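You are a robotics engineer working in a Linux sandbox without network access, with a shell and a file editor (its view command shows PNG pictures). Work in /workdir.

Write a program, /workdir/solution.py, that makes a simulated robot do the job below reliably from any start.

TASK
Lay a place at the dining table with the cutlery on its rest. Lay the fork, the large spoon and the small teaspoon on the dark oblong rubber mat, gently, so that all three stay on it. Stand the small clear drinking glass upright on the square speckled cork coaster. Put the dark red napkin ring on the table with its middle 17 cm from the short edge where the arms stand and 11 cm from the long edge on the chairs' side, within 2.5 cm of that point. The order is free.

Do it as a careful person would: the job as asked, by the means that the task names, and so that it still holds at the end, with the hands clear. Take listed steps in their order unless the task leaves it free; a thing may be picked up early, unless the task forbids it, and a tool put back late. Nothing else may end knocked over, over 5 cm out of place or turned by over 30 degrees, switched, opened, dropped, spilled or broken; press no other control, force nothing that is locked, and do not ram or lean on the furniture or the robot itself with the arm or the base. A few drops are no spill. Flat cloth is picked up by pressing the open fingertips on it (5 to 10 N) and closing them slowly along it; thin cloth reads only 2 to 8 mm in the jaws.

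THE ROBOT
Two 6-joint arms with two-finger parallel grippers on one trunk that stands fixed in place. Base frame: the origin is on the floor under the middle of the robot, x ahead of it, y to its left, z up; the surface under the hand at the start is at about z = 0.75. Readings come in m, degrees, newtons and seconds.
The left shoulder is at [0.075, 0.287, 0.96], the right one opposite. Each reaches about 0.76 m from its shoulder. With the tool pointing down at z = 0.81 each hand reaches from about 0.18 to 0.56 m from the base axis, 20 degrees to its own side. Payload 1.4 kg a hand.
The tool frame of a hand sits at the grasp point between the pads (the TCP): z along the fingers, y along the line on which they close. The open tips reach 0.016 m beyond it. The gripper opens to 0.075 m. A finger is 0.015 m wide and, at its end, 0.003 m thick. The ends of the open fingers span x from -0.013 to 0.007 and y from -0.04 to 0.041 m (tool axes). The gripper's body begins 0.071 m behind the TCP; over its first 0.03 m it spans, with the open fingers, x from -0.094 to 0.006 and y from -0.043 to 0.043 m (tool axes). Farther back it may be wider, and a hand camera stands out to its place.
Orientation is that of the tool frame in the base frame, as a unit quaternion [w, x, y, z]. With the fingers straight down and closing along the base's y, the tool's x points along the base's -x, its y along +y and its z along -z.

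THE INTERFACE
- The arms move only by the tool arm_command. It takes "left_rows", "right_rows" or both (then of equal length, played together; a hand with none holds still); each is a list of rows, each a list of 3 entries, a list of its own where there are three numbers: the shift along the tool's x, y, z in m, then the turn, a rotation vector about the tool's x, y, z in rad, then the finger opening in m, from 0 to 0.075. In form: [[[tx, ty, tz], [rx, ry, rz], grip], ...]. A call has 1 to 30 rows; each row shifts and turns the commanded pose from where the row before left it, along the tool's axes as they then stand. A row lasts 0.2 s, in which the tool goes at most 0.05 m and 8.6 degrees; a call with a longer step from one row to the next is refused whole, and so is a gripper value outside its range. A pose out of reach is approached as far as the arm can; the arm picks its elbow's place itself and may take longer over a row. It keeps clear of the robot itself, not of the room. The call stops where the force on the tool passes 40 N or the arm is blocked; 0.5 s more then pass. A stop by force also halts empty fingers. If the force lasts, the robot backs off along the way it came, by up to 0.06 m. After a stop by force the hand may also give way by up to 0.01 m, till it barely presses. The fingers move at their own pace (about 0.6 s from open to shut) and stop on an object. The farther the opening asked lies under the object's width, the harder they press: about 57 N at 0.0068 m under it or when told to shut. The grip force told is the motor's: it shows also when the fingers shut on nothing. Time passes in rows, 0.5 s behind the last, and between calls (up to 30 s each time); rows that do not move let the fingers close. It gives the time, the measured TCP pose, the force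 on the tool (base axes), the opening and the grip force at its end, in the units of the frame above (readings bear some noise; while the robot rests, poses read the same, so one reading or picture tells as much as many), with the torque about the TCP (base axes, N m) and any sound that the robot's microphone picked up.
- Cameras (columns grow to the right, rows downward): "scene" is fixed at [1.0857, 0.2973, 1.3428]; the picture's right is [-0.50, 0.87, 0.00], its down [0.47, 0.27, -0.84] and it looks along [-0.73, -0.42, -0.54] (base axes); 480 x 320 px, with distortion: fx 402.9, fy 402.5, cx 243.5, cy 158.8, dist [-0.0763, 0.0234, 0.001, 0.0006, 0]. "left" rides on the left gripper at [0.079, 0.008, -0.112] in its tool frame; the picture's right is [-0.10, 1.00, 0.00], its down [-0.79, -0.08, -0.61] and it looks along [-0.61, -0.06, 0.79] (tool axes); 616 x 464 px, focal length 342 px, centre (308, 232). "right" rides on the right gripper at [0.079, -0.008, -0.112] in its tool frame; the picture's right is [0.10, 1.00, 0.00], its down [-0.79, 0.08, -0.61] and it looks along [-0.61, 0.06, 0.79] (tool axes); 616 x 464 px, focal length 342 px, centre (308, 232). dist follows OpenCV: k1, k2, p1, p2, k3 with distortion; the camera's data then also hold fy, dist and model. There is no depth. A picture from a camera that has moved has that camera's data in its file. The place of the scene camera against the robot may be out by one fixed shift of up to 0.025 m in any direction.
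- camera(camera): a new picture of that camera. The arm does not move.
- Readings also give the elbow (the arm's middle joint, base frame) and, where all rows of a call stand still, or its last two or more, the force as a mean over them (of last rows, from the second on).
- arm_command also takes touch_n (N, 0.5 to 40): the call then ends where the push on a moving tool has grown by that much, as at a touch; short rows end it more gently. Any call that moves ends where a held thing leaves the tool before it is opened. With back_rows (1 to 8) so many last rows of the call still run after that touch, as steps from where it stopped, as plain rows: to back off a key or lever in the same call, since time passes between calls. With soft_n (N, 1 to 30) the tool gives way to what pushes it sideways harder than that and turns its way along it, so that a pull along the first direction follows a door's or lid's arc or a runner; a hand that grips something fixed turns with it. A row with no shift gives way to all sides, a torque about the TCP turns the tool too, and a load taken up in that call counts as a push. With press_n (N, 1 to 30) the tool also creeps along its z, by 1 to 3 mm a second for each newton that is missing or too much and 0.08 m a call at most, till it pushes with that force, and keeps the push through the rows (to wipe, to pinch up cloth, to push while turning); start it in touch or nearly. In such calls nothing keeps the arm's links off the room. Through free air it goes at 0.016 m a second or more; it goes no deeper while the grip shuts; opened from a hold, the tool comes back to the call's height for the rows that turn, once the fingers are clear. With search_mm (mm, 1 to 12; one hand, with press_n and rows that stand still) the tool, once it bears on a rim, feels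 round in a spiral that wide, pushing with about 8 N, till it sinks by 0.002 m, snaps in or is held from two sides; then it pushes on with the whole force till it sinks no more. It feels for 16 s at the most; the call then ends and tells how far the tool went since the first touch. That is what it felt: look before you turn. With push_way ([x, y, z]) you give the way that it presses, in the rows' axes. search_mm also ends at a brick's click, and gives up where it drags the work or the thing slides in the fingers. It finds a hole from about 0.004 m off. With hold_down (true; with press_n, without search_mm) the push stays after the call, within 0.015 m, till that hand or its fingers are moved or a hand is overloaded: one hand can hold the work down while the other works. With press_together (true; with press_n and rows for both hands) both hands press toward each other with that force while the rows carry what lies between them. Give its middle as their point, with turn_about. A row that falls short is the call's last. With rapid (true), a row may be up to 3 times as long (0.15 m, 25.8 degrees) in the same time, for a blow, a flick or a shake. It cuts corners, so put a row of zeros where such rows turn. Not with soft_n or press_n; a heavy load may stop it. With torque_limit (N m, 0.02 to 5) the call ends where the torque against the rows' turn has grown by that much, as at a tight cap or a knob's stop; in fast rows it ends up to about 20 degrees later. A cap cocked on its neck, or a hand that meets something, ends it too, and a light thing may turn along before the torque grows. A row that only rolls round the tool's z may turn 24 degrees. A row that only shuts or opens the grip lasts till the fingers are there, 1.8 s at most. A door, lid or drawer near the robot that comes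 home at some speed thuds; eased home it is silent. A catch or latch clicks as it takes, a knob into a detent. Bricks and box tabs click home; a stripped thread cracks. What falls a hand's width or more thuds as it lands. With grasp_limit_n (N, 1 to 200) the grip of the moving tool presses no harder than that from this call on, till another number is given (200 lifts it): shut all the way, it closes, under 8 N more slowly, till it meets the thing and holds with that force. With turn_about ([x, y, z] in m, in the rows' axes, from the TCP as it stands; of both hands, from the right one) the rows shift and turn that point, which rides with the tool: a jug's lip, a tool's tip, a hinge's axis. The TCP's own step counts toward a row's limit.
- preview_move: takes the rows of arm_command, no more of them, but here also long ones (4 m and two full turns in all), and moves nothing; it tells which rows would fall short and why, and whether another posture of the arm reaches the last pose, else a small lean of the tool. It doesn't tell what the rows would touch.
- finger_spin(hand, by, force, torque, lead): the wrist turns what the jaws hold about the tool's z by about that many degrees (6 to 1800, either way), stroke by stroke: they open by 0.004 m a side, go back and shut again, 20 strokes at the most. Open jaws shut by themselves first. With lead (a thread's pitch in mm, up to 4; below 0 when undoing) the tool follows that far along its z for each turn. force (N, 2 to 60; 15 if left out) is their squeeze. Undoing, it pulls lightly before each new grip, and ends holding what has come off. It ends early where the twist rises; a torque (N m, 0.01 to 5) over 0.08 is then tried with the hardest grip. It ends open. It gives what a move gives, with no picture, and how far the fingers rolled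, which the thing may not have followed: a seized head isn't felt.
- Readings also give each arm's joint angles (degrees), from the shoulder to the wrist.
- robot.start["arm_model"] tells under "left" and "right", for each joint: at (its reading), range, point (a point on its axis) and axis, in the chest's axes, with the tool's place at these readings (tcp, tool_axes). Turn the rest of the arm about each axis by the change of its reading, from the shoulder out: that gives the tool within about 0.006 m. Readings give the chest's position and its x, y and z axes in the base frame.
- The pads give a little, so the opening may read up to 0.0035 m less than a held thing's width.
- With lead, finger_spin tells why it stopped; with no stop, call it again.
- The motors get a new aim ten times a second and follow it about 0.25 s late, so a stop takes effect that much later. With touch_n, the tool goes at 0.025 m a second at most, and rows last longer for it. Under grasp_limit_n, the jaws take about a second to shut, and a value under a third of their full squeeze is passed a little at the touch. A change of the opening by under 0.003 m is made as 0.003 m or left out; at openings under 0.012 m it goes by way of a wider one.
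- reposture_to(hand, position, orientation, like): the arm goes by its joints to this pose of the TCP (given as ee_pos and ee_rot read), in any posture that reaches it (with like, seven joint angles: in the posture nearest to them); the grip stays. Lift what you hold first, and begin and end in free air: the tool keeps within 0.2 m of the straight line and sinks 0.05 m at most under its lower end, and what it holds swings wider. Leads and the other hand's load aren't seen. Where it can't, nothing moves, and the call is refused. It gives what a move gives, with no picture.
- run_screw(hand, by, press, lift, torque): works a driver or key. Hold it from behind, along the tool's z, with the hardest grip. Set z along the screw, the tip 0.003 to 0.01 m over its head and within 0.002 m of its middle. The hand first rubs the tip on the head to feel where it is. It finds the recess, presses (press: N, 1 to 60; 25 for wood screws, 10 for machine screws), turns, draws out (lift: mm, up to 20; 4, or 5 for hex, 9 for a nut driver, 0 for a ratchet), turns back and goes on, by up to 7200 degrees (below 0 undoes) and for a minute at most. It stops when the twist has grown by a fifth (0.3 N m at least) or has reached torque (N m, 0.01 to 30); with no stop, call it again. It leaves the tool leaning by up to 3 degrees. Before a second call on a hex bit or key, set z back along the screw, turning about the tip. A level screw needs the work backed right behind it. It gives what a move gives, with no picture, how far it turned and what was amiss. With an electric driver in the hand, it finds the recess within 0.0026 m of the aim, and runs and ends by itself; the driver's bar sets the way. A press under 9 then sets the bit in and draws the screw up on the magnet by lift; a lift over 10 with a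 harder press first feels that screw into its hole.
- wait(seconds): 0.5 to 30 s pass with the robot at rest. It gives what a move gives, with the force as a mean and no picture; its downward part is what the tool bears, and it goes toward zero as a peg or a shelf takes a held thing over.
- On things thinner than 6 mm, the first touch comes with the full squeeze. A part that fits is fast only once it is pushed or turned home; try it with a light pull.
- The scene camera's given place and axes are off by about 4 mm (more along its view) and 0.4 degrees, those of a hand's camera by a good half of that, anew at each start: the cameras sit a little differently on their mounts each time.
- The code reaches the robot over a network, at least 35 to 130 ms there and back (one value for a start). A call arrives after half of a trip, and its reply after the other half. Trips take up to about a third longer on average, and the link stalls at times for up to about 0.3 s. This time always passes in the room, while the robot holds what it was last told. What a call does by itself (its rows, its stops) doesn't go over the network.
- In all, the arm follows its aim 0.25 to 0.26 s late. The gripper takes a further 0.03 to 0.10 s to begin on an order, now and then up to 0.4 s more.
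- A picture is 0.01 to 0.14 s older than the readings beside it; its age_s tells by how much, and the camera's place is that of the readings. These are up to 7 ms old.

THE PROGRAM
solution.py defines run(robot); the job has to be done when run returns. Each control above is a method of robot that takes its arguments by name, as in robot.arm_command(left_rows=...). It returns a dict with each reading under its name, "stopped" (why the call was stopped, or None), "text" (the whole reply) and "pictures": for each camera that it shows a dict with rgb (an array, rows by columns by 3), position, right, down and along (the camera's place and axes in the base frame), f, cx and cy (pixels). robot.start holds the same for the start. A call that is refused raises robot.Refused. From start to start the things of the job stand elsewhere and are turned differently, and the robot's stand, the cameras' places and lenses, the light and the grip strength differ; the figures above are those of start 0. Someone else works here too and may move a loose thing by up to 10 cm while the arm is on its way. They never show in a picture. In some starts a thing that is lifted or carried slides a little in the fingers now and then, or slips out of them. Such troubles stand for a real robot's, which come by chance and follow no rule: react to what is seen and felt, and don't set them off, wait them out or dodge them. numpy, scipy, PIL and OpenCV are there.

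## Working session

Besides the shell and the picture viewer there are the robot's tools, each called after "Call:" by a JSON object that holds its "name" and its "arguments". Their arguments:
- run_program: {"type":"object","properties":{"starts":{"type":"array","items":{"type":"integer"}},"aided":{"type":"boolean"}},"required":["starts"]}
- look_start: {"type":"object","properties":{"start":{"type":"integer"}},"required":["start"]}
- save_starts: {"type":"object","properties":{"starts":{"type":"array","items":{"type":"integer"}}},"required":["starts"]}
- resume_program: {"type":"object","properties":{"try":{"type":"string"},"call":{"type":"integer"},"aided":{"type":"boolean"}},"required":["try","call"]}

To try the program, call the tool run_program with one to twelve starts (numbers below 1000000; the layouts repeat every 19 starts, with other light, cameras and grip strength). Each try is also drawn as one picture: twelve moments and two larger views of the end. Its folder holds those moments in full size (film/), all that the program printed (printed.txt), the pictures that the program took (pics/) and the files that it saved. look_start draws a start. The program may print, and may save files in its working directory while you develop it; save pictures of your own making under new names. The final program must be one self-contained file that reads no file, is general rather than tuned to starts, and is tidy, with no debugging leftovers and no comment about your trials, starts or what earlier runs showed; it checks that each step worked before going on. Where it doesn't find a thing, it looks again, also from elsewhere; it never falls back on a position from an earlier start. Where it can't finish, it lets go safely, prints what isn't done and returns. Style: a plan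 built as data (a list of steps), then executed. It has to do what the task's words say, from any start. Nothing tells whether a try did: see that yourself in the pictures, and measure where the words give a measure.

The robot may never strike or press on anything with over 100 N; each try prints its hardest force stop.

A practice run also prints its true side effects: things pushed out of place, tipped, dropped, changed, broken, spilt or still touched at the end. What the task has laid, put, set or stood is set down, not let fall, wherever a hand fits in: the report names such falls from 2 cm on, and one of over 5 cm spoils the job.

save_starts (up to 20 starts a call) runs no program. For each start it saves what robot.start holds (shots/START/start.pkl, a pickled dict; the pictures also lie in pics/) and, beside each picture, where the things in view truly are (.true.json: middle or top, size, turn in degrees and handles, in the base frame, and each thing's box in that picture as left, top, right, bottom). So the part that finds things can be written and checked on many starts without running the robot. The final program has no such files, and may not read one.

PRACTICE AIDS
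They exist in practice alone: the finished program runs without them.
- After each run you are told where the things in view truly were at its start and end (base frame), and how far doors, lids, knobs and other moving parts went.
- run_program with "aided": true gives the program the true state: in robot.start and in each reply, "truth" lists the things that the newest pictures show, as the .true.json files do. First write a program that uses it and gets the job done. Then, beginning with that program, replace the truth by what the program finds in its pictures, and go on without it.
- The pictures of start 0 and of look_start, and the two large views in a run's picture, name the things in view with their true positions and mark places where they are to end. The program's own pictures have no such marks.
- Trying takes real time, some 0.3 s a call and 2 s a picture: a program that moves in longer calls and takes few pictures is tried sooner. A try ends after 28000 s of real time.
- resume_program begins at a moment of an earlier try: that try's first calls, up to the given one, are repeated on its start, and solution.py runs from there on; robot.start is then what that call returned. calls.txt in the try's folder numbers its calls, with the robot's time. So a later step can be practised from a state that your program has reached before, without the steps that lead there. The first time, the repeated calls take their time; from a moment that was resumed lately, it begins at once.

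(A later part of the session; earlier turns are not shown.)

```bash
cd /workdir && cat src/a_head.py src/b_kin.py src/c_view.py
```

```text
"""Lay a place: cutlery on the mat, the glass on the coaster, the napkin ring at its spot.

The hands first survey the table. The outlines in these pictures give both the places of the things
and the error of each arm's readings. Then every step of PLAN is done, looked at, and redone if need be.
"""
from contextlib import suppress
from dataclasses import dataclass, field, replace
from itertools import cycle, islice, product

import cv2
import numpy as np
from scipy import ndimage
from scipy.spatial.transform import Rotation

TABLE_Z = 0.75
UP = np.array([0.0, 0.0, 1.0])
FULL_OPENING = 0.075
TIP = np.array([0.004, 0.0, 0.016])       # the fingertips in the tool frame


class Trouble(Exception):
    """A move or a check did not come out as it should."""


# ---------------------------------------------------------------- poses (4 x 4, single or stacked)

def turn(rotvec):
    rotvec = np.asarray(rotvec, float)
    return Rotation.from_rotvec(rotvec.reshape(-1, 3)).as_matrix().reshape(rotvec.shape + (3,))


def rotvec(axes):
    return Rotation.from_matrix(axes.reshape(-1, 3, 3)).as_rotvec().reshape(axes.shape[:-1])


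def pose(position, axes):
    position = np.asarray(position, float)
    result = np.zeros(np.broadcast_shapes(position.shape[:-1], axes.shape[:-2]) + (4, 4))
    result[..., :3, :3], result[..., :3, 3], result[..., 3, 3] = axes, position, 1
    return result


def hand_axes(yaw, tilt):
    """Fingers down, leaning forward by tilt about their closing line, and turned by yaw."""
    return turn(np.multiply.outer(yaw, UP)) @ turn(np.multiply.outer(np.pi - tilt, [0, 1, 0]))


def shifted(frame, shift):
    return pose(frame[..., :3, 3] + shift, frame[..., :3, :3])


def twisted(frame, twist):
    """The pose shifted by twist[:3] and turned in place by twist[3:], both in base axes."""
    return pose(frame[..., :3, 3] + twist[..., :3], turn(twist[..., 3:]) @ frame[..., :3, :3])


def twist_between(start, end):
    spin = rotvec(end[..., :3, :3] @ np.swapaxes(start[..., :3, :3], -1, -2))
    return np.concatenate([end[..., :3, 3] - start[..., :3, 3], spin], -1)


def transform(frame, points):
    return points @ np.swapaxes(frame[..., :3, :3], -1, -2) + frame[..., None, :3, 3]


def line(start, end, step=0.005):
    """Poses from start to end, at most step apart."""
    twist = twist_between(start, end)
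    return twisted(start, np.outer(np.linspace(0, 1, int(extent(twist) / step) + 2), twist))


def extent(twist):
    """The length of a move, with a degree counted as 4 mm."""
    return np.maximum(np.linalg.norm(twist[..., :3], axis=-1), np.linalg.norm(twist[..., 3:], axis=-1) * 0.23)


def heading(angle):
    return np.stack([np.cos(angle), np.sin(angle), np.zeros_like(angle)], -1)


def wrap(angle, period=2 * np.pi):
    return (angle + period / 2) % period - period / 2


def unit(vectors):
    return vectors / np.maximum(np.linalg.norm(vectors, axis=-1, keepdims=True), 1e-12)


# ---------------------------------------------------------------- the hand's shape

FINGER_SECTIONS = [(0.016, -0.004, 0.003), (-0.005, -0.015, 0.008), (-0.030, -0.038, 0.015),
                   (-0.060, -0.088, 0.025), (-0.082, -0.094, 0.025)]      # tool z, far x, thickness
PALM = [(-0.094, 0.008), (-0.050, 0.050), (-0.105, -0.064)]
WRIST = [(-0.076, -0.012), (-0.032, 0.032), (-0.200, -0.105)]
CAMERA = [(0.066, 0.108), (-0.028, 0.028), (-0.145, -0.103)]


def box_points(spans, count=2):
    return np.stack(np.meshgrid(*[np.linspace(*span, count) for span in spans]), -1).reshape(-1, 3)


def finger_sections(opening):
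    """The corners of both fingers' cross-sections in the tool frame: [finger, section, corner, xyz]."""
    return np.array([[[(x, sign * (opening / 2 + y), z) for x in (far, 0.008) for y in (0, thickness)]
                      for z, far, thickness in FINGER_SECTIONS] for sign in (-1, 1)])


def hand_points(opening):
    """Points all over the hand, in the tool frame."""
    corners = finger_sections(opening)
    rings = np.linspace(corners[:, :-1], corners[:, 1:], 3, endpoint=False)
    fingers = np.linspace(rings[..., :2, :], rings[..., 2:, :], 4).reshape(-1, 3)
    return np.vstack([fingers, box_points(PALM, 5), box_points(WRIST, 3), box_points(CAMERA, 4)])


# ---------------------------------------------------------------- kinematics

class Chain:
    """One arm's joints, and the error between the pose that is read and the true one."""

    ERROR_SPREAD = np.r_[np.radians([0.7, 1, 1, 2, 2, 2]), [0.003] * 3, np.radians([2.5] * 3)]

    def __init__(self, start, side):
        model = start["arm_model"][side]
        chest = pose(start["chest position"], np.array(start["chest axes"]).T)
        self.real = [i for i, axis in enumerate(model["axis"]) if any(axis)]
        self.rest = np.radians(model["at"])[self.real]
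        self.limits = np.radians(model["range"])[self.real]
        self.points = transform(chest, np.array(model["point"])[self.real])
        self.axes = unit(np.array(model["axis"])[self.real] @ chest[:3, :3].T)
        self.tool = chest @ pose(model["tcp"], turn(rotvec(np.array(model["tool_axes"]).T)))
        self.error = np.zeros(12)       # joint offsets, then a shift and a turn in the tool's axes

    def forward(self, joints):
        """The tool's pose and its Jacobian."""
        link = np.broadcast_to(np.eye(4), joints.shape[:-1] + (4, 4))
        axes, points = [], []
        for i, (axis, point) in enumerate(zip(self.axes, self.points)):
            axes.append(link[..., :3, :3] @ axis)
            points.append(link[..., :3, :3] @ point + link[..., :3, 3])
            spin = turn(np.multiply.outer(joints[..., i] - self.rest[i], axis))
            link = link @ pose(point - spin @ point, spin)
        tool, axes, points = link @ self.tool, np.stack(axes, -2), np.stack(points, -2)
        jacobian = np.concatenate([np.cross(axes, tool[..., None, :3, 3] - points), axes], -1)
        return tool, np.swapaxes(jacobian, -1, -2)

    def wrist(self, tools):
        """Where the wrist is, seen from the first joint."""
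        local = np.linalg.inv(self.tool)[None, :3] @ np.r_[self.points[5], 1]
        return transform(tools, local)[..., 0, :] - self.points[0]

    def guess(self, tools):
        bearing, resting = (np.arctan2(wrist[..., 1], wrist[..., 0]) for wrist in map(self.wrist, (tools, self.tool)))
        joints = np.zeros(tools.shape[:-2] + (6,)) + np.radians([0, 25, 95, 45, 90, 0])
        joints[..., 0] = self.rest[0] + (bearing - resting) * self.axes[0, 2]
        return joints

    def inverse(self, tools, joints=None, rounds=18):
        """Joint angles for these poses, and how far (rad) they stay from their ends; below 0 if out of reach."""
        joints = self.guess(tools) if joints is None else joints
        scale = np.array([1, 1, 1, 0.2, 0.2, 0.2])
        for _ in range(rounds):
            reached, jacobian = self.forward(joints)
            miss, jacobian = twist_between(reached, tools) * scale, jacobian * scale[:, None]
            if np.abs(miss).max() < 1e-4:
                break
            flipped = np.swapaxes(jacobian, -1, -2)
            step = np.linalg.solve(flipped @ jacobian + 2e-5 * np.eye(6), flipped @ miss[..., None])[..., 0]
            joints = joints + step / np.maximum(1, np.abs(step).max(-1, keepdims=True) / 0.5)
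            joints[..., 2] = np.maximum(joints[..., 2], np.radians(20))
        slack = np.minimum(joints - self.limits[:, 0], self.limits[:, 1] - joints).min(-1)
        slack = np.minimum(slack, (joints[..., 2] - np.radians(24)) / 2)
        return joints, np.where(np.abs(miss).max(-1) < 1e-3, slack, -1.0)

    def error_effect(self, joints):
        """The matrix that turns self.error into a twist of the tool."""
        tool, jacobian = self.forward(joints)
        mount = np.zeros_like(jacobian)
        mount[..., :3, :3] = mount[..., 3:, 3:] = tool[..., :3, :3]
        return np.concatenate([jacobian, mount], -1)

    def true_pose(self, read, joints):
        return twisted(read, self.error_effect(joints) @ self.error)

    def solve(self, tools):
        """For true poses: the joint angles that have to be read there, and their slack."""
        joints, slack = self.inverse(tools, rounds=6)
        for rounds in (2, 10):
            joints, slack = self.inverse(twisted(tools, -self.error_effect(joints) @ self.error), joints, rounds)
        return joints, slack

    def yaw(self, tool):
        """The hand's yaw, counted so that the wrist can turn from any one value straight to any other."""
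        offset = tool[..., :2, 3] - self.points[0, :2]
        bearing = np.arctan2(offset[..., 1], offset[..., 0])
        return bearing + wrap(np.arctan2(-tool[..., 0, 1], tool[..., 1, 1]) - bearing)


def read_state(reply, side, chain):
    """The tool's pose and the joint angles in a reply."""
    axes = Rotation.from_quat(np.roll(reply[side + "_ee_rot"], -1)).as_matrix()
    return pose(reply[side + "_ee_pos"], axes), np.radians(reply[side + "_joint angles"])[chain.real]


# ---------------------------------------------------------------- pictures

class View:
    """A picture from a hand's camera, as four channels: redness, brightness, blueness, yellowness."""

    WOBBLE_SPREAD = np.r_[[0.0007] * 3, np.radians([0.25] * 3)]

    def __init__(self, picture, chain, read, joints, opening):
        self.chain, self.read, self.effect = chain, read, chain.error_effect(joints)
        self.wobble = np.zeros(6)       # what the arm's steady error leaves unexplained in this picture
        axes = np.array([picture["right"], picture["down"], picture["along"]]).T
        self.mount = np.linalg.inv(read) @ pose(picture["position"], turn(rotvec(axes)))
        self.focal, self.centre = picture["f"], np.array([picture["cx"], picture["cy"]]) - 0.5
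        self.update()
        red, green, blue = cv2.split(np.log(cv2.GaussianBlur(picture["rgb"].astype(np.float32), (0, 0), 0.8) + 8))
        self.channels = np.dstack([red - green, green, blue, green - blue])
        self.channels[self.hand_mask(opening)] = np.nan

    def update(self):
        self.tool = twisted(self.read, self.effect @ self.chain.error + self.wobble)
        self.camera = self.tool @ self.mount
        self.eye = self.camera[:3, 3]

    def project(self, points):
        """Pixels and depths of points in the base frame."""
        local = (points - self.eye) @ self.camera[:3, :3]
        depth = np.maximum(local[..., 2:], 1e-3)
        return local[..., :2] / depth * self.focal + self.centre, depth[..., 0]

    def hand_mask(self, opening):
        mask = np.zeros(self.channels.shape[:2], np.uint8)
        parts = [box_points(PALM)] + [finger[i:i + 2].reshape(-1, 3) for finger in finger_sections(opening)
                                      for i in range(len(finger) - 1)]
        for part in parts:
            pixels, _ = self.project(transform(self.tool, part))
            cv2.fillConvexPoly(mask, cv2.convexHull(np.int32(pixels)), 1)
        return cv2.dilate(mask, cv2.getStructuringElement(cv2.MORPH_ELLIPSE, (15, 15))) > 0

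    def cue(self, weights):
        return self.channels @ np.float32(weights)


def sample(image, pixels):
    """The image at these pixels (at least two leading axes); NaN outside it."""
    grid = np.clip(pixels, -10, 1e4).astype(np.float32).reshape(-1, pixels.shape[-2], 2)
    values = cv2.remap(image, grid, None, cv2.INTER_LINEAR, borderValue=(np.nan,) * 4)
    return values.reshape(pixels.shape[:-1] + image.shape[2:])


def ground_grid(low, high, step, z=0.0):
    xs, ys = np.meshgrid(np.arange(low[0], high[0], step), np.arange(low[1], high[1], step), indexing="ij")
    return np.dstack([xs, ys, np.full_like(xs, z)])


# ---------------------------------------------------------------- the things and their outlines

def rounded_rectangle(length, width, radius):
    angles = np.linspace(0, np.pi / 2, 6) + np.arange(4)[:, None] * np.pi / 2
    centres = np.array([[1, 1], [-1, 1], [-1, -1], [1, -1]]) * [length / 2 - radius, width / 2 - radius]
    return (centres[:, None] + radius * heading(angles)[..., :2]).reshape(-1, 2)


def spoon_outline(length, handle, bowl_length, bowl_width):
    neck = np.pi - np.arcsin(handle / bowl_width)
    bowl = heading(np.linspace(-neck, neck, 20))[:, :2] * [bowl_length / 2, bowl_width / 2]
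    return np.vstack([[[-length / 2, handle / 2], [-length / 2, -handle / 2]], bowl + [(length - bowl_length) / 2, 0]])


def fork_outline(length, handle, head_length, head_width):
    neck = length / 2 - head_length
    side = np.array([[-length / 2, -handle / 2], [neck, -handle / 2], [neck, -head_width / 2],
                     [length / 2, -head_width / 2]])
    return np.vstack([side, side[::-1] * [1, -1]])


@dataclass(eq=False)
class Thing:
    """Something on the table. Its cue (weights on a view's channels) rises by about 1 at its outline, outward."""

    name: str
    height: float
    cue: tuple
    place: np.ndarray = None        # x, y and yaw; None while it is not known
    floor: float = TABLE_Z
    ceiling: float = np.inf         # a rise beyond this is the edge of something else
    small: bool = True              # whether it is put on other things, and not they on it
    closed: bool = True             # whether the outline goes all the way round
    width: float = 0.0              # between the jaws
    play: float = 0.022             # how much wider the jaws open for it
    squeeze: float = 200.0          # the limit of the grip's force
    weight: float = 0.0             # in N, if it is enough to pull the arm down

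    @property
    def size(self):
        return 2 * np.linalg.norm(self.footprint()[:, :2] - self.place[:2], axis=1).max()

    def frame(self):
        return pose([*self.place[:2], self.floor], turn(self.place[2] * UP))

    def move_to(self, frame):
        self.place, self.floor = np.r_[frame[:2, 3], np.arctan2(frame[1, 0], frame[0, 0])], frame[2, 3]

    def contrast(self, view):
        return view.cue(self.cue)

    def depth(self, points):
        """How far these points lie inside its footprint; below 0 outside."""
        corners = self.footprint()[:, :2]
        sides = np.roll(corners, -1, 0) - corners
        offsets = points[..., None, :2] - corners
        share = np.clip(np.sum(offsets * sides, -1) / np.sum(sides * sides, -1), 0, 1)
        distance = np.linalg.norm(offsets - share[..., None] * sides, axis=-1).min(-1)
        bearings = np.arctan2(offsets[..., 1], offsets[..., 0])
        winding = wrap(np.roll(bearings, -1, -1) - bearings).sum(-1)
        return np.where(np.abs(winding) > 1, distance, -distance)


@dataclass(eq=False)
class Flat(Thing):
    """A flat thing with a counterclockwise outline."""

    corners: np.ndarray = None
    edge: tuple = (0.0, 0.0)        # heights of the outline where it faces the camera, and where not
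    yaws: np.ndarray = field(default_factory=lambda: np.arange(-180, 180, 3))

    def __post_init__(self):
        corners = np.vstack([self.corners, self.corners[:1]]) if self.closed else self.corners[:3] * 0.45
        sides = np.diff(corners, axis=0)
        ends = np.r_[0, np.cumsum(np.linalg.norm(sides, axis=1))]
        along = (np.arange(120) + 0.5) / 120 * ends[-1]
        side = np.searchsorted(ends, along) - 1
        self.tangents = np.c_[unit(sides)[side], np.zeros(120)]
        self.points = np.c_[corners[side], np.zeros(120)] + self.tangents * (along - ends[side])[:, None]
        self.weights = np.ones(120)

    def outline(self, eye, margin=0.0):
        """Points of the outline as seen from eye, and its tangents there."""
        frame = self.frame()
        points, tangents = transform(frame, self.points), self.tangents @ frame[:3, :3].T
        outward = np.cross(tangents, UP)
        facing = np.sum(outward * (eye - points), -1) > 0
        return points + margin * outward + np.outer(np.where(facing, *self.edge), UP), tangents

    def footprint(self):
        return transform(self.frame(), np.c_[self.corners, np.zeros(len(self.corners))])

    def response(self, views, low, high, blur):
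        """How well the outline fits on a grid of places: the grid, the fit and the best yaw."""
        step = max(0.002, blur * 0.7)
        grid = ground_grid(low, high, step, self.floor + self.edge[1])
        slopes, total = np.zeros(grid.shape[:2] + (2,)), np.full(grid.shape[:2], 1e-6)
        for view in views:
            pixels, depth = view.project(grid)
            top = ndimage.gaussian_filter(sample(self.contrast(view), pixels), blur / step * 0.6, truncate=2.5)
            slope = np.dstack(np.gradient(top)) * 2.5 * blur / step
            weight = np.isfinite(slope).all(-1) / np.maximum(depth, 0.25) ** 2
            slope = np.nan_to_num(slope / np.sqrt(0.25 + np.sum(slope ** 2, -1, keepdims=True)))
            slopes, total = slopes + slope * weight[..., None], total + weight
        slopes = np.float32(slopes / total[..., None])
        best, best_yaw = np.full(total.shape, -1.0), np.zeros(total.shape)
        for yaw in np.radians(self.yaws):
            spin = turn(yaw * UP)
            cells = np.round((self.points @ spin.T)[:, :2] / step).astype(int)
            first = np.minimum(cells.min(0), 0)
            normals = np.cross(self.tangents @ spin.T, UP) * self.weights[:, None] / self.weights.sum()
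            kernel = np.zeros((*(np.maximum(cells.max(0), 0) - first + 1), 2), np.float32)
            np.add.at(kernel, tuple((cells - first).T), normals[:, :2])
            fit = sum(cv2.filter2D(slopes[..., i], -1, kernel[..., i], anchor=(-int(first[1]), -int(first[0])),
                                   borderType=cv2.BORDER_CONSTANT) for i in range(2))
            best_yaw[fit > best] = yaw
            best = np.maximum(best, fit)
        return grid, best, best_yaw


@dataclass(eq=False)
class Cutlery(Flat):
    balance: float = 0.0            # where it is gripped, from its middle toward its head
    cue_on_mat = (0, -2.0, 0, 0)

    def __post_init__(self):
        super().__post_init__()
        plain = (np.abs(self.tangents[:, 0]) > 0.999) & (np.abs(self.points[:, 1]) < self.width * 0.51)
        self.weights = np.where(plain, 1.0, 2.0)
        self.points[~plain & (self.points[:, 0] > 0), 2] = max(0.0, self.height * 0.8 - self.edge[1])

    def contrast(self, view):
        return view.cue(self.cue if self.floor < TABLE_Z + 0.01 else self.cue_on_mat)


@dataclass(eq=False)
class Round(Thing):
    """An upright thing with a round, perhaps tapering wall."""

    radii: tuple = (0.0, 0.0)       # of its outline, at the foot and at the top
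    foot: float = 0.0               # the height where its outline begins
    wall: float = 0.0               # how far it reaches beyond its outline
    weights = np.ones(48)

    def outline(self, eye, margin=0.0, centres=None):
        """Points of the silhouette as seen from eye, and its tangents there."""
        centres = np.array([*self.place[:2], self.floor]) if centres is None else centres
        offset, taper = eye - centres, (self.radii[1] - self.radii[0]) / self.height
        bearing = np.arctan2(offset[..., 1:2], offset[..., :1])
        distance = np.linalg.norm(offset[..., :2], axis=-1, keepdims=True)
        half = np.arccos(np.clip((self.radii[0] + taper * offset[..., 2:]) / (distance + 1e-9), 0, 1))
        share, ones = (np.arange(12) + 0.5) / 12, np.ones(12)
        angles = bearing + np.concatenate([half * (2 * share - 1), half * ones,
                                           half + (2 * np.pi - 2 * half) * share, -half * ones], -1)
        heights = self.foot + np.r_[0 * ones, share, ones, share[::-1]][:, None] * (self.height - self.foot)
        outward, rising = heading(angles), np.repeat([0, 1, 0, -1], 12)[:, None]
        points = centres[..., None, :] + outward * (self.radii[0] + taper * heights + margin) + heights * UP
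        return points, np.where(rising == 0, np.cross(UP, outward), rising * (UP + taper * outward))

    def footprint(self):
        return np.r_[self.place[:2], self.floor] + (max(self.radii) + self.wall) * heading(np.arange(16) * np.pi / 8)

    def response(self, views, low, high, blur):
        grid = ground_grid(low, high, 0.005, self.floor)
        total, count = np.zeros(grid.shape[:2]), np.zeros(grid.shape[:2])
        for view in views:
            pixels, normals, scale = project_outline(view, *self.outline(view.eye, centres=grid))
            cue, across = cv2.blur(self.contrast(view), (3, 3)), normals * scale[..., None] * 0.004
            rise = sample(cue, pixels + across) - sample(cue, pixels - across)
            total += np.nansum(np.clip(rise, -0.7, 0.7) * (np.abs(rise) < self.ceiling), -1) / 0.7
            count += np.isfinite(rise).sum(-1)
        return grid, total / np.maximum(count, len(self.weights)), np.zeros(total.shape)


def project_outline(view, points, tangents):
    """An outline's pixels, its outward normals in the picture, and the pixels per metre there."""
    pixels, depth = view.project(points)
    along = unit(view.project(points + 1e-3 * tangents)[0] - pixels)
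    return pixels, along[..., ::-1] * [-1, 1], view.focal / depth


def make_things():
    metal = (4.0, 0, -0.25, 0)
    things = [
        Flat("table", 0.0, (-5.0, 0, 0, 0), corners=np.array([[0, 1], [0, 0], [1, 0], [1, 1]]), edge=(-0.025, 0),
             yaws=np.arange(-16, 17, 2), small=False, closed=False),
        Flat("mat", 0.012, (4.0, 1.2, 0, 0), corners=rounded_rectangle(0.2475, 0.108, 0.02), edge=(0.0034, 0.0096),
             yaws=np.arange(-90, 90, 3), small=False),
        Flat("coaster", 0.006, (0, -2.5, 0, 0), corners=rounded_rectangle(0.09, 0.09, 0.012), edge=(0.003, 0.0045),
             yaws=np.arange(-45, 45, 5), small=False),
        Flat("pill box", 0.022, (3.0, 0, 0, 0), corners=rounded_rectangle(0.21, 0.042, 0.003), edge=(0.001, 0.022),
             yaws=np.arange(-90, 90, 3), small=False),
        Cutlery("fork", 0.004, metal, corners=fork_outline(0.185, 0.012, 0.052, 0.024), edge=(0.001, 0.0026),
                width=0.012, balance=0.0),
        Cutlery("spoon", 0.007, metal, corners=spoon_outline(0.184, 0.012, 0.052, 0.036), edge=(0.001, 0.003),
                width=0.012, balance=0.018),
        Cutlery("teaspoon", 0.005, metal, corners=spoon_outline(0.135, 0.010, 0.038, 0.026), edge=(0.001, 0.0026),
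                width=0.010, balance=0.010),
        Round("ring", 0.03, (-2.0, 0, 0, 0), radii=(0.0217, 0.0217), wall=0.002, width=0.044, squeeze=25),
        Round("glass", 0.085, (10.0, 0, 0, 0), ceiling=1.8, radii=(0.0205, 0.0283), foot=0.005, wall=0.002,
              width=0.056, squeeze=25, weight=2.0),
    ]
    return {thing.name: thing for thing in things}


# ---------------------------------------------------------------- fitting outlines to pictures

def find_edges(thing, view, reach):
    """For each point of the outline the strongest edge within reach (m) of it."""
    points, tangents = thing.outline(view.eye)
    pixels, normals, scale = project_outline(view, points, tangents)
    span = np.clip(reach * scale, 2.5, 60)[:, None]
    offsets = np.linspace(-1, 1, 41) * span
    half_step = normals[:, None] * np.maximum(1.5, span / 10)[..., None]
    cue, spots = thing.contrast(view), pixels[:, None] + normals[:, None] * offsets[..., None]
    rise = sample(cue, spots + half_step) - sample(cue, spots - half_step)
    seen = np.isfinite(rise[:, 20])
    best = np.argmax(np.nan_to_num(rise) * np.exp(-0.4 * (offsets / span) ** 2), 1)
    index = np.arange(len(points))
    strength = np.nan_to_num(rise[index, best]) * (seen & ~np.any(np.abs(rise) > thing.ceiling, 1))
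    return dict(points=points, normals=normals, scale=scale, miss=offsets[index, best], seen=seen,
                strength=np.clip(strength / 0.35 - 0.3, 0, 1))


def agreement(thing, views):
    """The share of the visible outline that lies on edges, and the share that is visible at all."""
    hits = count = 0.0
    seen = np.zeros(len(thing.weights), bool)
    for view in views:
        edges = find_edges(thing, view, 0.004)
        near = np.abs(edges["miss"]) < np.maximum(1.8, 0.0022 * edges["scale"])
        hits += np.sum(thing.weights * edges["strength"] * near)
        count += np.sum(thing.weights * edges["seen"])
        seen |= edges["seen"]
    return hits / max(count, 1), np.average(seen, weights=thing.weights)


def fit(things, views, reaches, calibrate=False):
    """Move the outlines onto the edges; with calibrate, find the arms' errors along with them."""
    chains = list({view.chain: None for view in views}) if calibrate else []
    blocks = [(thing, np.array([0.02, 0.02, 0.2]), None) for thing in things]
    blocks += [(chain, Chain.ERROR_SPREAD, "error") for chain in chains]
    blocks += [(view, View.WOBBLE_SPREAD, "wobble") for view in views if calibrate]
    ends = np.cumsum([len(spread) for _, spread, _ in blocks])
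    columns = {owner: slice(end - len(spread), end) for (owner, spread, _), end in zip(blocks, ends)}
    prior = np.concatenate([spread for _, spread, _ in blocks]) ** -2.0
    for reach in reaches:
        rows, misses, weights, softness = [], [], [], []
        for view in views:
            for thing in things:
                edges = find_edges(thing, view, reach)
                used = edges["strength"] > 0
                points, normals, scale = edges["points"][used], edges["normals"][used], edges["scale"][used]
                slant = np.sum(normals * (view.project(points)[0] - view.centre), 1) / view.focal
                pull = scale[:, None] * np.c_[normals, -slant] @ view.camera[:3, :3].T
                row = np.zeros((len(points), ends[-1]))
                row[:, columns[thing]] = np.c_[pull[:, :2], np.cross(points - [*thing.place[:2], 0], pull)[:, 2]]
                if isinstance(thing, Round):
                    row[:, columns[thing].stop - 1] = 0
                if calibrate:
                    row[:, columns[view]] = -np.c_[pull, np.cross(points - view.tool[:3, 3], pull)]
                    row[:, columns[view.chain]] = row[:, columns[view]] @ view.effect
                rows.append(row)
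                misses.append(edges["miss"][used])
                weights.append(edges["strength"][used] / 2.5 ** 2)
                softness.append(np.maximum(0.8, 0.3 * reach * scale))
        rows, misses, weights, softness = map(np.concatenate, (rows, misses, weights, softness))
        values = np.concatenate([getattr(owner, name) if name else np.zeros(3) for owner, _, name in blocks])
        step = np.zeros(ends[-1])
        for _ in range(4):
            weighted = rows.T * weights / (1 + ((misses - rows @ step) / softness) ** 2)
            step = np.linalg.solve(weighted @ rows + np.diag(prior), weighted @ misses - prior * values)
        for owner, _, name in blocks:
            setattr(owner, name or "place", getattr(owner, name or "place") + step[columns[owner]])
        for view in views:
            view.update()


def candidates(thing, views, low, high, blur=0.004, count=6):
    """The places where the outline fits best, best first."""
    grid, response, yaws = thing.response(views, low, high, blur)
    peaks = np.argwhere(response == ndimage.maximum_filter(response, 7))
    peaks = sorted(map(tuple, peaks), key=lambda peak: -response[peak])[:count]
    return [np.array([*grid[peak][:2], yaws[peak]]) for peak in peaks]
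```

```bash
cd /workdir && cat src/d_table.py src/e_arm.py
```

```text
# ---------------------------------------------------------------- the table and what is on it

class Table:
    """The places of the things, and a map of whatever else stands about."""

    LOW, HIGH = np.array([0.10, -0.46]), np.array([0.90, 0.56])
    CELL, TALLEST = 0.004, 0.12
    SURE = 0.62             # the share of a thing's outline that has to be seen on edges
    BENEFIT = 0.15          # how much less will do where it is expected

    def __init__(self):
        self.things = make_things()
        self.grid = ground_grid(self.LOW, self.HIGH, self.CELL, TABLE_Z)
        self.clutter = np.full(self.grid.shape[:2], self.TALLEST)

    def known(self):
        return [thing for thing in self.things.values() if thing.place is not None]

    def support(self, thing, point):
        """What a thing rests on at this point."""
        for base in (self.things["mat"], self.things["coaster"]):
            if thing.small and base.place is not None and base.depth(point) > 0:
                return base
        return self.things["table"]

    def calibrate(self, views):
        """Find one arm's error by the mat: in any one picture first, then in all of them."""
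        mat, chain = self.things["mat"], views[0].chain
        for first in views:
            chain.error = np.zeros(12)
            for view in views:
                view.wobble = np.zeros(6)
                view.update()
            mat.place = candidates(mat, [first], self.LOW, self.HIGH, blur=0.008, count=1)[0]
            fit([mat], [first], (0.03, 0.02, 0.012, 0.006, 0.004), calibrate=True)
            for view in views:
                view.update()
            fit([mat], views, (0.03, 0.03, 0.02, 0.02, 0.012, 0.006, 0.004), calibrate=True)
            if agreement(mat, views)[0] > 0.6:
                return mat.place
        raise Trouble("the mat was not found")

    def survey(self, views_by_arm):
        """Find the arms' errors, the things and the clutter."""
        mat, views = self.things["mat"], sum(views_by_arm, [])
        if mat.place is None or not self.locate(mat, views):
            places = [self.calibrate(own) for own in views_by_arm]
            mat.place = np.r_[np.mean(places, 0)[:2], places[0][2]]
        fit([mat], views, (0.02, 0.012, 0.006, 0.004), calibrate=True)
        expected = {thing: thing.place for thing in self.things.values() if thing is not mat}
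        for thing in expected:
            thing.place = None
        for thing in 2 * list(expected):
            if thing.place is None and self.locate(thing, views, expected[thing], np.inf) and isinstance(thing, Flat):
                fit(self.known(), views, (0.005, 0.004), calibrate=True)
        fit(self.known(), views, (0.004, 0.003, 0.003), calibrate=True)
        self.map_clutter(views_by_arm)

    def try_place(self, thing, views, place, enough):
        """How well the thing agrees with the pictures when it is fitted from this place on, and its frame then."""
        trial = replace(thing, place=place)
        base = self.support(thing, place)
        trial.floor = base.floor + base.height
        fit([trial], views, (0.008, 0.006, 0.004, 0.003))
        score, seen = agreement(trial, views)
        taken = any(other.small and other is not thing and other.depth(trial.place) > -0.004
                    for other in self.known())
        return (0 if taken and thing.small else score * min(1, seen / enough)), trial.frame()

    def locate(self, thing, views, expected=None, within=0.14):
        """Whether the thing is seen where it is expected or within that distance. If so, its place is noted."""
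        expected, trials = thing.place if expected is None else expected, []
        low, high, centre = self.LOW, self.HIGH, np.zeros(2)
        if expected is not None:
            score, frame = self.try_place(thing, views, expected, enough=0.3)
            trials, centre = [(score + self.BENEFIT, frame)], expected[:2]
            low, high = np.maximum(low, centre - within - 0.1), np.minimum(high, centre + within + 0.1)
        if not trials or trials[0][0] < 0.95:
            for floor in (0, self.things["mat"].height) if isinstance(thing, Cutlery) else (0,):
                trials += [self.try_place(thing, views, place, enough=0.5)
                           for place in candidates(replace(thing, floor=TABLE_Z + floor), views, low, high)
                           if np.linalg.norm(place[:2] - centre) < within]
        score, frame = max(trials, key=lambda trial: trial[0])
        dev("  locate", thing.name, len(views), ["%.2f" % t[0] for t in trials[:1] + sorted(trials[1:], key=lambda t: -t[0])[:2]], np.round((frame[:2, 3] - centre) * 1000, 1))  #DEV
        if score > self.SURE:
            thing.move_to(frame)
        return score > self.SURE

    def wood(self, views):
        """The table's redness and yellowness in these pictures of one camera, where it is free of glare."""
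        top = self.grid[::3, ::3][self.things["mat"].depth(self.grid[::3, ::3]) > -0.16]
        top = top[self.things["mat"].depth(top) < -0.01]
        colours = np.vstack([sample(view.channels, view.project(top[None])[0])[0] for view in views])[:, [0, 3]]
        low, high = np.nanpercentile(colours[:, 0], [55, 85])
        return np.median(colours[(colours[:, 0] > low) & (colours[:, 0] < high)], 0)

    def bare(self, view, wood):
        """The pixels that show the table's top, or a known thing on it. Glare has no edges, things have."""
        smooth = cv2.GaussianBlur(view.channels, (0, 0), 1.2)
        even = np.all(np.hypot(*np.gradient(smooth, axis=(0, 1))) < [0.016, 0.06, 1.0, 0.025], -1)
        tint = smooth[..., [0, 3]] - wood
        count, patches = cv2.connectedComponents(cv2.morphologyEx(np.uint8(even), cv2.MORPH_OPEN, np.ones((7, 7))))
        woody = np.bincount(patches[np.all(np.abs(tint) < [0.1, 0.13], -1)], minlength=count)
        woody[0] = 0
        mask = cv2.dilate(np.where((woody > 400)[patches], np.clip(tint[..., 0] / 0.15 + 1.7, 0, 1), 0),
                          np.ones((5, 5)))
        for thing in self.known():
            pixels, depth = view.project(thing.outline(view.eye, margin=0.004)[0])
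            if thing.closed and depth.min() > 0.02:
                inside = cv2.fillPoly(np.zeros_like(mask), [np.int32(pixels)], 1) > 0
                mask[inside & (np.abs(tint[..., 0] + 0.06) < (0.14 if thing.name == "glass" else np.inf))] = 1
        return cv2.morphologyEx(mask, cv2.MORPH_CLOSE, np.ones((5, 5)))

    def map_clutter(self, views_by_arm):
        """Carve away the space through which the pictures show the bare table; keep what stands on it."""
        levels = np.arange(self.CELL, self.TALLEST, 2 * self.CELL)
        space = self.grid + levels[:, None, None, None] * UP
        free = np.zeros(space.shape[:3])
        for views in views_by_arm:
            wood = self.wood(views)
            for view in views:
                free += np.nan_to_num(sample(self.bare(view, wood), view.project(space)[0]))
        solid = ndimage.binary_opening(free < 0.95, np.ones((1, 3, 3)))
        solid &= ndimage.maximum_filter(solid[:4].any(0), 7)
        for level in range(4, len(levels)):
            solid[level] &= ndimage.maximum_filter(solid[level - 3:level].any(0), 5)
        self.clutter = np.max(solid * (levels[:, None, None] + self.CELL), 0)
        if self.things["table"].place is not None:
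            self.clutter[self.grid[..., 0] < self.things["table"].place[0] + 0.01] = 0


# ---------------------------------------------------------------- an arm

class Arm:
    """Moves one hand along true poses and takes pictures with its camera."""

    FRICTION = np.radians([0.15, 0.5, 0.42, 0.33, 0.28, 0.33])      # how far each joint trails its aim
    STIFFNESS = np.array([80, 80, 80, 20, 20, 20])                  # N m per rad

    def __init__(self, robot, side):
        self.robot, self.side, self.chain = robot, side, Chain(robot.start, side)
        self.note(robot.start)
        self.aim, self.grip = self.read, FULL_OPENING
        self.thing = self.hold = None       # what it holds, and the pose of that in the tool frame
        self.load = 0.0                     # the weight that it bears
        self.failed = []                    # grasps that came to nothing

    def note(self, reply):
        self.read, self.joints = read_state(reply, self.side, self.chain)
        self.opening = reply[self.side + "_grip_width"]

    @property
    def tool(self):
        return self.chain.true_pose(self.read, self.joints)

    def grips(self, thing):
        return -0.005 < self.opening - thing.width < 0.007

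    def rows(self, aims):
        steps = np.linalg.inv(np.concatenate([self.aim[None], aims[:-1]])) @ aims
        return {self.side + "_rows": [[step[:3, 3].tolist(), rotvec(step[:3, :3]).tolist(), self.grip]
                                      for step in steps]}

    def play(self, aims, **options):
        """Send the hand through these poses (as read), and check that it got through with what it holds."""
        aims = np.concatenate([line(start, end, 0.034)[1:] for start, end in zip([self.aim, *aims], aims)])
        for part in np.array_split(aims, (len(aims) + 29) // 30):
            reply = self.robot.arm_command(**self.rows(part), **options)
            self.note(reply)
            stopped = reply["stopped"] or next((key for key in reply if "out of reach" in key), None)
            self.aim = self.read if stopped else part[-1]
            if stopped: dev("STOPPED", reply["text"][:900].replace("\n", " | "))  #DEV
            if self.thing and not self.grips(self.thing):
                raise Trouble(f"the {self.thing.name} slipped out of the fingers")
            if stopped:
                raise Trouble(f"the {self.side} arm was stopped: {stopped}")

    def against_load(self, joints):
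        """The joints' aims that keep the load from pulling them away from these angles."""
        return joints + self.load * self.chain.forward(joints)[1][..., 2, :] / self.STIFFNESS

    def aims(self, path, step):
        """Aims along a path of true poses: eased in and out, and ahead of each joint by its friction."""
        lengths = np.r_[0, np.cumsum(extent(twist_between(path[:-1], path[1:])) + 1e-9)]
        count = int(lengths[-1] / step) + 3
        paces = np.minimum(np.minimum(np.arange(count), np.arange(count)[::-1]) + 1, 3)
        marks = np.r_[0, np.cumsum(paces)] / paces.sum() * lengths[-1]
        joints = np.array([np.interp(marks, lengths, joint) for joint in self.chain.solve(path)[0].T]).T
        lead = self.FRICTION * np.clip(np.diff(joints, axis=0) / 5e-4, -1, 1)
        return self.chain.forward(self.against_load(joints[1:]) + lead)[0]

    def can_follow(self, path):
        """Whether the robot finds this path in reach and clear of its own body."""
        return "every row is in reach" in self.robot.preview_move(
            **self.rows(self.aims(path, max(0.02, len(path) * 0.005 / 24))))

    def follow(self, path, step):
        self.play(self.aims(path, step))

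    def move_to(self, target, step):
        self.follow(line(self.tool, target), step)

    def settle(self, target, within=0.0015):
        """Correct the aim, with little force, until the hand rests at this true pose."""
        wanted = self.chain.solve(target)[0]
        sag = self.against_load(wanted) - wanted
        for _ in range(4):
            if extent(twist_between(self.tool, target)) < within:
                return
            reached, aimed = self.chain.inverse(np.array([self.read, self.aim]))[0]
            miss, lead = wanted - reached, aimed - reached - sag
            push = np.sign(miss) * np.clip(lead * np.sign(miss), self.FRICTION, 4 * self.FRICTION)
            self.play(self.chain.forward((wanted + sag + np.where(np.abs(miss) > 1e-3, push, lead))[None])[0])
        if extent(twist_between(self.tool, target)) > 0.012:
            raise Trouble(f"something is in the way of the {self.side} hand")

    def set_grip(self, opening, **options):
        self.grip = float(min(FULL_OPENING, opening))
        self.play(np.array([self.aim] * 2), **options)

    def withdraw(self, height):
        """Back the hand away from the table to this height, as far as that is in reach."""
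        rise = TABLE_Z + height - self.tool[2, 3]
        path = line(self.tool, backed_off(self.tool, max(0, rise)))
        path = path[np.cumsum(self.chain.solve(path)[1] < -0.02) == 0]
        if len(path) > 2:
            self.follow(path, 0.012)

    def look(self):
        self.note(self.robot.wait(seconds=0.5))
        picture = self.robot.camera(camera=self.side)["pictures"][self.side]
        return View(picture, self.chain, self.read, self.joints, self.opening)
```

```bash
cd /workdir && cat src/f_plan.py
```

```text
# ---------------------------------------------------------------- planning

class Space:
    """How much room there is around any point, with some things left out."""

    BEAM_X, BEAM_HEIGHT = 0.16, 0.16        # the beam that carries the arms

    def __init__(self, table, without=()):
        self.low, self.cell = np.r_[table.LOW, TABLE_Z], table.CELL
        heights = np.where(table.grid[..., 0] < self.BEAM_X, self.BEAM_HEIGHT, table.clutter)
        for thing in table.known():
            if thing.closed and thing not in without:
                cells = np.int32((thing.footprint()[:, 1::-1] - table.LOW[::-1]) / self.cell * 16)
                top = thing.floor + thing.height - TABLE_Z
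                heights = np.maximum(heights, cv2.fillPoly(np.zeros_like(heights), [cells], top, shift=4))
        layers = [np.ones(heights.shape)]
        for level in np.arange(self.cell / 4, 0.24, self.cell):
            solid = np.uint8(heights > level)
            outside, inside = (cv2.distanceTransform(part, cv2.DIST_L2, 5) for part in (1 - solid, solid))
            layers.append(np.minimum((outside - inside) * self.cell, np.maximum(layers[-1], 0) + self.cell))
        self.room = np.dstack(layers[1:])

    def clearance(self, points, allowance=0.0):
        """The least room around these points (along their last axis but one)."""
        cells = np.clip(np.round((points - self.low) / self.cell).astype(int), 0, np.array(self.room.shape) - 1)
        return (self.room[cells[..., 0], cells[..., 1], cells[..., 2]] + allowance).min(-1)


def shortfall(value, wanted):
    return np.maximum(0, 1 - value / wanted) ** 2


def backed_off(hands, distance=0.08):
    return shifted(hands, unit(UP - hands[..., :3, 2]) * distance)


def grasps(thing):
    """Hand poses that grip the thing where it is, and how awkward each is."""
    if isinstance(thing, Cutlery):
        yaw, tilt, shift = (axis.ravel() for axis in np.meshgrid(
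            [0, 180], np.arange(-16, 50, 8), [-0.045, -0.03, -0.02, -0.01, 0, 0.01]))
        axes = hand_axes(thing.place[2] + np.radians(yaw), np.radians(tilt))
        points = transform(thing.frame(), np.outer(thing.balance + shift, [1, 0, 0]))
        points[:, 2] += 0.004 * np.abs(axes[:, 2, 0])
        return pose(points - axes @ TIP, axes), (tilt / 25) ** 2 + (shift / 0.02) ** 2
    yaw, tilt = (axis.ravel() for axis in np.meshgrid(np.arange(-180, 180, 10), np.arange(0, 58, 7)))
    axes = hand_axes(np.radians(yaw), np.radians(tilt))
    height = max(0.021, thing.height - 0.027)
    return pose(np.r_[thing.place[:2], thing.floor + height] - 0.002 * axes[..., 0], axes), (tilt / 40) ** 2


def pose_costs(arm, hands, space, opening):
    """How hard it is for the arm to come down to each of these poses; infinite where it cannot."""
    slack = arm.chain.solve(np.array([hands, backed_off(hands)]))[1].min(0)
    span = np.linalg.norm(arm.chain.wrist(hands)[:, :2], axis=1)
    costs, fine = np.full(len(hands), np.inf), (slack > 0.015) & (span > 0.14)
    points = hand_points(opening)
    nimble = np.interp(points[:, 2], [-0.02, 0.005], [0, 0.012])       # the fingertips need less room than the rest
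    room = np.min([space.clearance(transform(backed_off(hands[fine], distance), points), nimble)
                   for distance in (0, 0.025, 0.05, 0.08)], 0)
    above = transform(hands[fine], points[points[:, 2] < -0.05])[..., 2].min(-1) - TABLE_Z - 0.012
    costs[fine] = np.where((room > -0.012) & (above > 0.008), 0, np.inf) + (
        8 * shortfall(room, 0.022) + 8 * shortfall(above, 0.025) + 2 * shortfall(slack[fine], 0.12)
        + 20 * shortfall(span[fine], 0.22))
    return costs


def best_transfer(arm, table, thing, goals, hands=None):
    """The cost and the hand's poses at both ends of the easiest way to take the thing to one of the goals."""
    costs = np.zeros(1)
    if hands is None:
        hands, costs = grasps(thing)
        around = Space(table, (thing, table.support(thing, thing.place)))
        costs = costs + pose_costs(arm, hands, around, thing.width + thing.play)
        for failed in arm.failed:
            costs += 4 * (extent(twist_between(failed, hands)) < 0.05)
        best = np.argsort(costs)[:min(100, np.isfinite(costs).sum())]
        hands, costs = hands[best], costs[best]
    if not len(hands) or not len(goals):
        return np.inf, None, None
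    ends = goals[:, None] @ np.linalg.inv(thing.frame()) @ hands
    around = Space(table, (thing, table.support(thing, goals[0, :3, 3])))
    costs = costs + pose_costs(arm, ends.reshape(-1, 4, 4), around, thing.width + 0.012).reshape(ends.shape[:2])
    costs += 0.15 * np.abs(arm.chain.yaw(ends) - arm.chain.yaw(hands))
    goal, grasp = np.unravel_index(np.argmin(costs), costs.shape)
    return costs[goal, grasp], hands[grasp], ends[goal, grasp]


def routes(arm, end, space, points, margin):
    """Paths of the hand to a pose that are in reach and have room, the best first."""
    start, found = arm.tool, []
    spin = (arm.chain.yaw(end) - arm.chain.yaw(start)) * UP
    lean = rotvec(turn(-spin) @ end[:3, :3] @ start[:3, :3].T)
    aside = np.cross(UP, end[:3, 3] - start[:3, 3])
    length = extent(np.r_[end[:3, 3] - start[:3, 3], spin + lean])
    share = np.linspace(0, 1, int(length / 0.005) + 2)[:, None]
    for lift, bow in product((None, 0, 0.015, 0.03, 0.05, 0.075, 0.1, 0.13), (0, -0.12, 0.12, -0.25, 0.25)):
        places = start[:3, 3] + share * (end[:3, 3] - start[:3, 3]) + bow * np.sin(np.pi * share) * aside
        if lift is not None:
            places[:, 2] = max(start[2, 3], end[2, 3]) + lift
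        across = pose(places, turn(share * spin) @ turn(share * lean) @ start[:3, :3])
        path = np.concatenate([line(start, across[0])[:-1], across, line(across[-1], end)[1:]])
        room = space.clearance(transform(path[::2], points))
        if room.min() > min(0.004, room[0], room[-1]) - 0.003:
            detour = 0 if lift is None else 0.1 + 8 * lift
            found.append((shortfall(room, margin).sum() * 2 + detour + 1.5 * abs(bow), path))
    for _, path in sorted(found, key=lambda pair: pair[0]):
        if arm.chain.solve(path)[1][3:].min(initial=1) > 0:
            yield path
```

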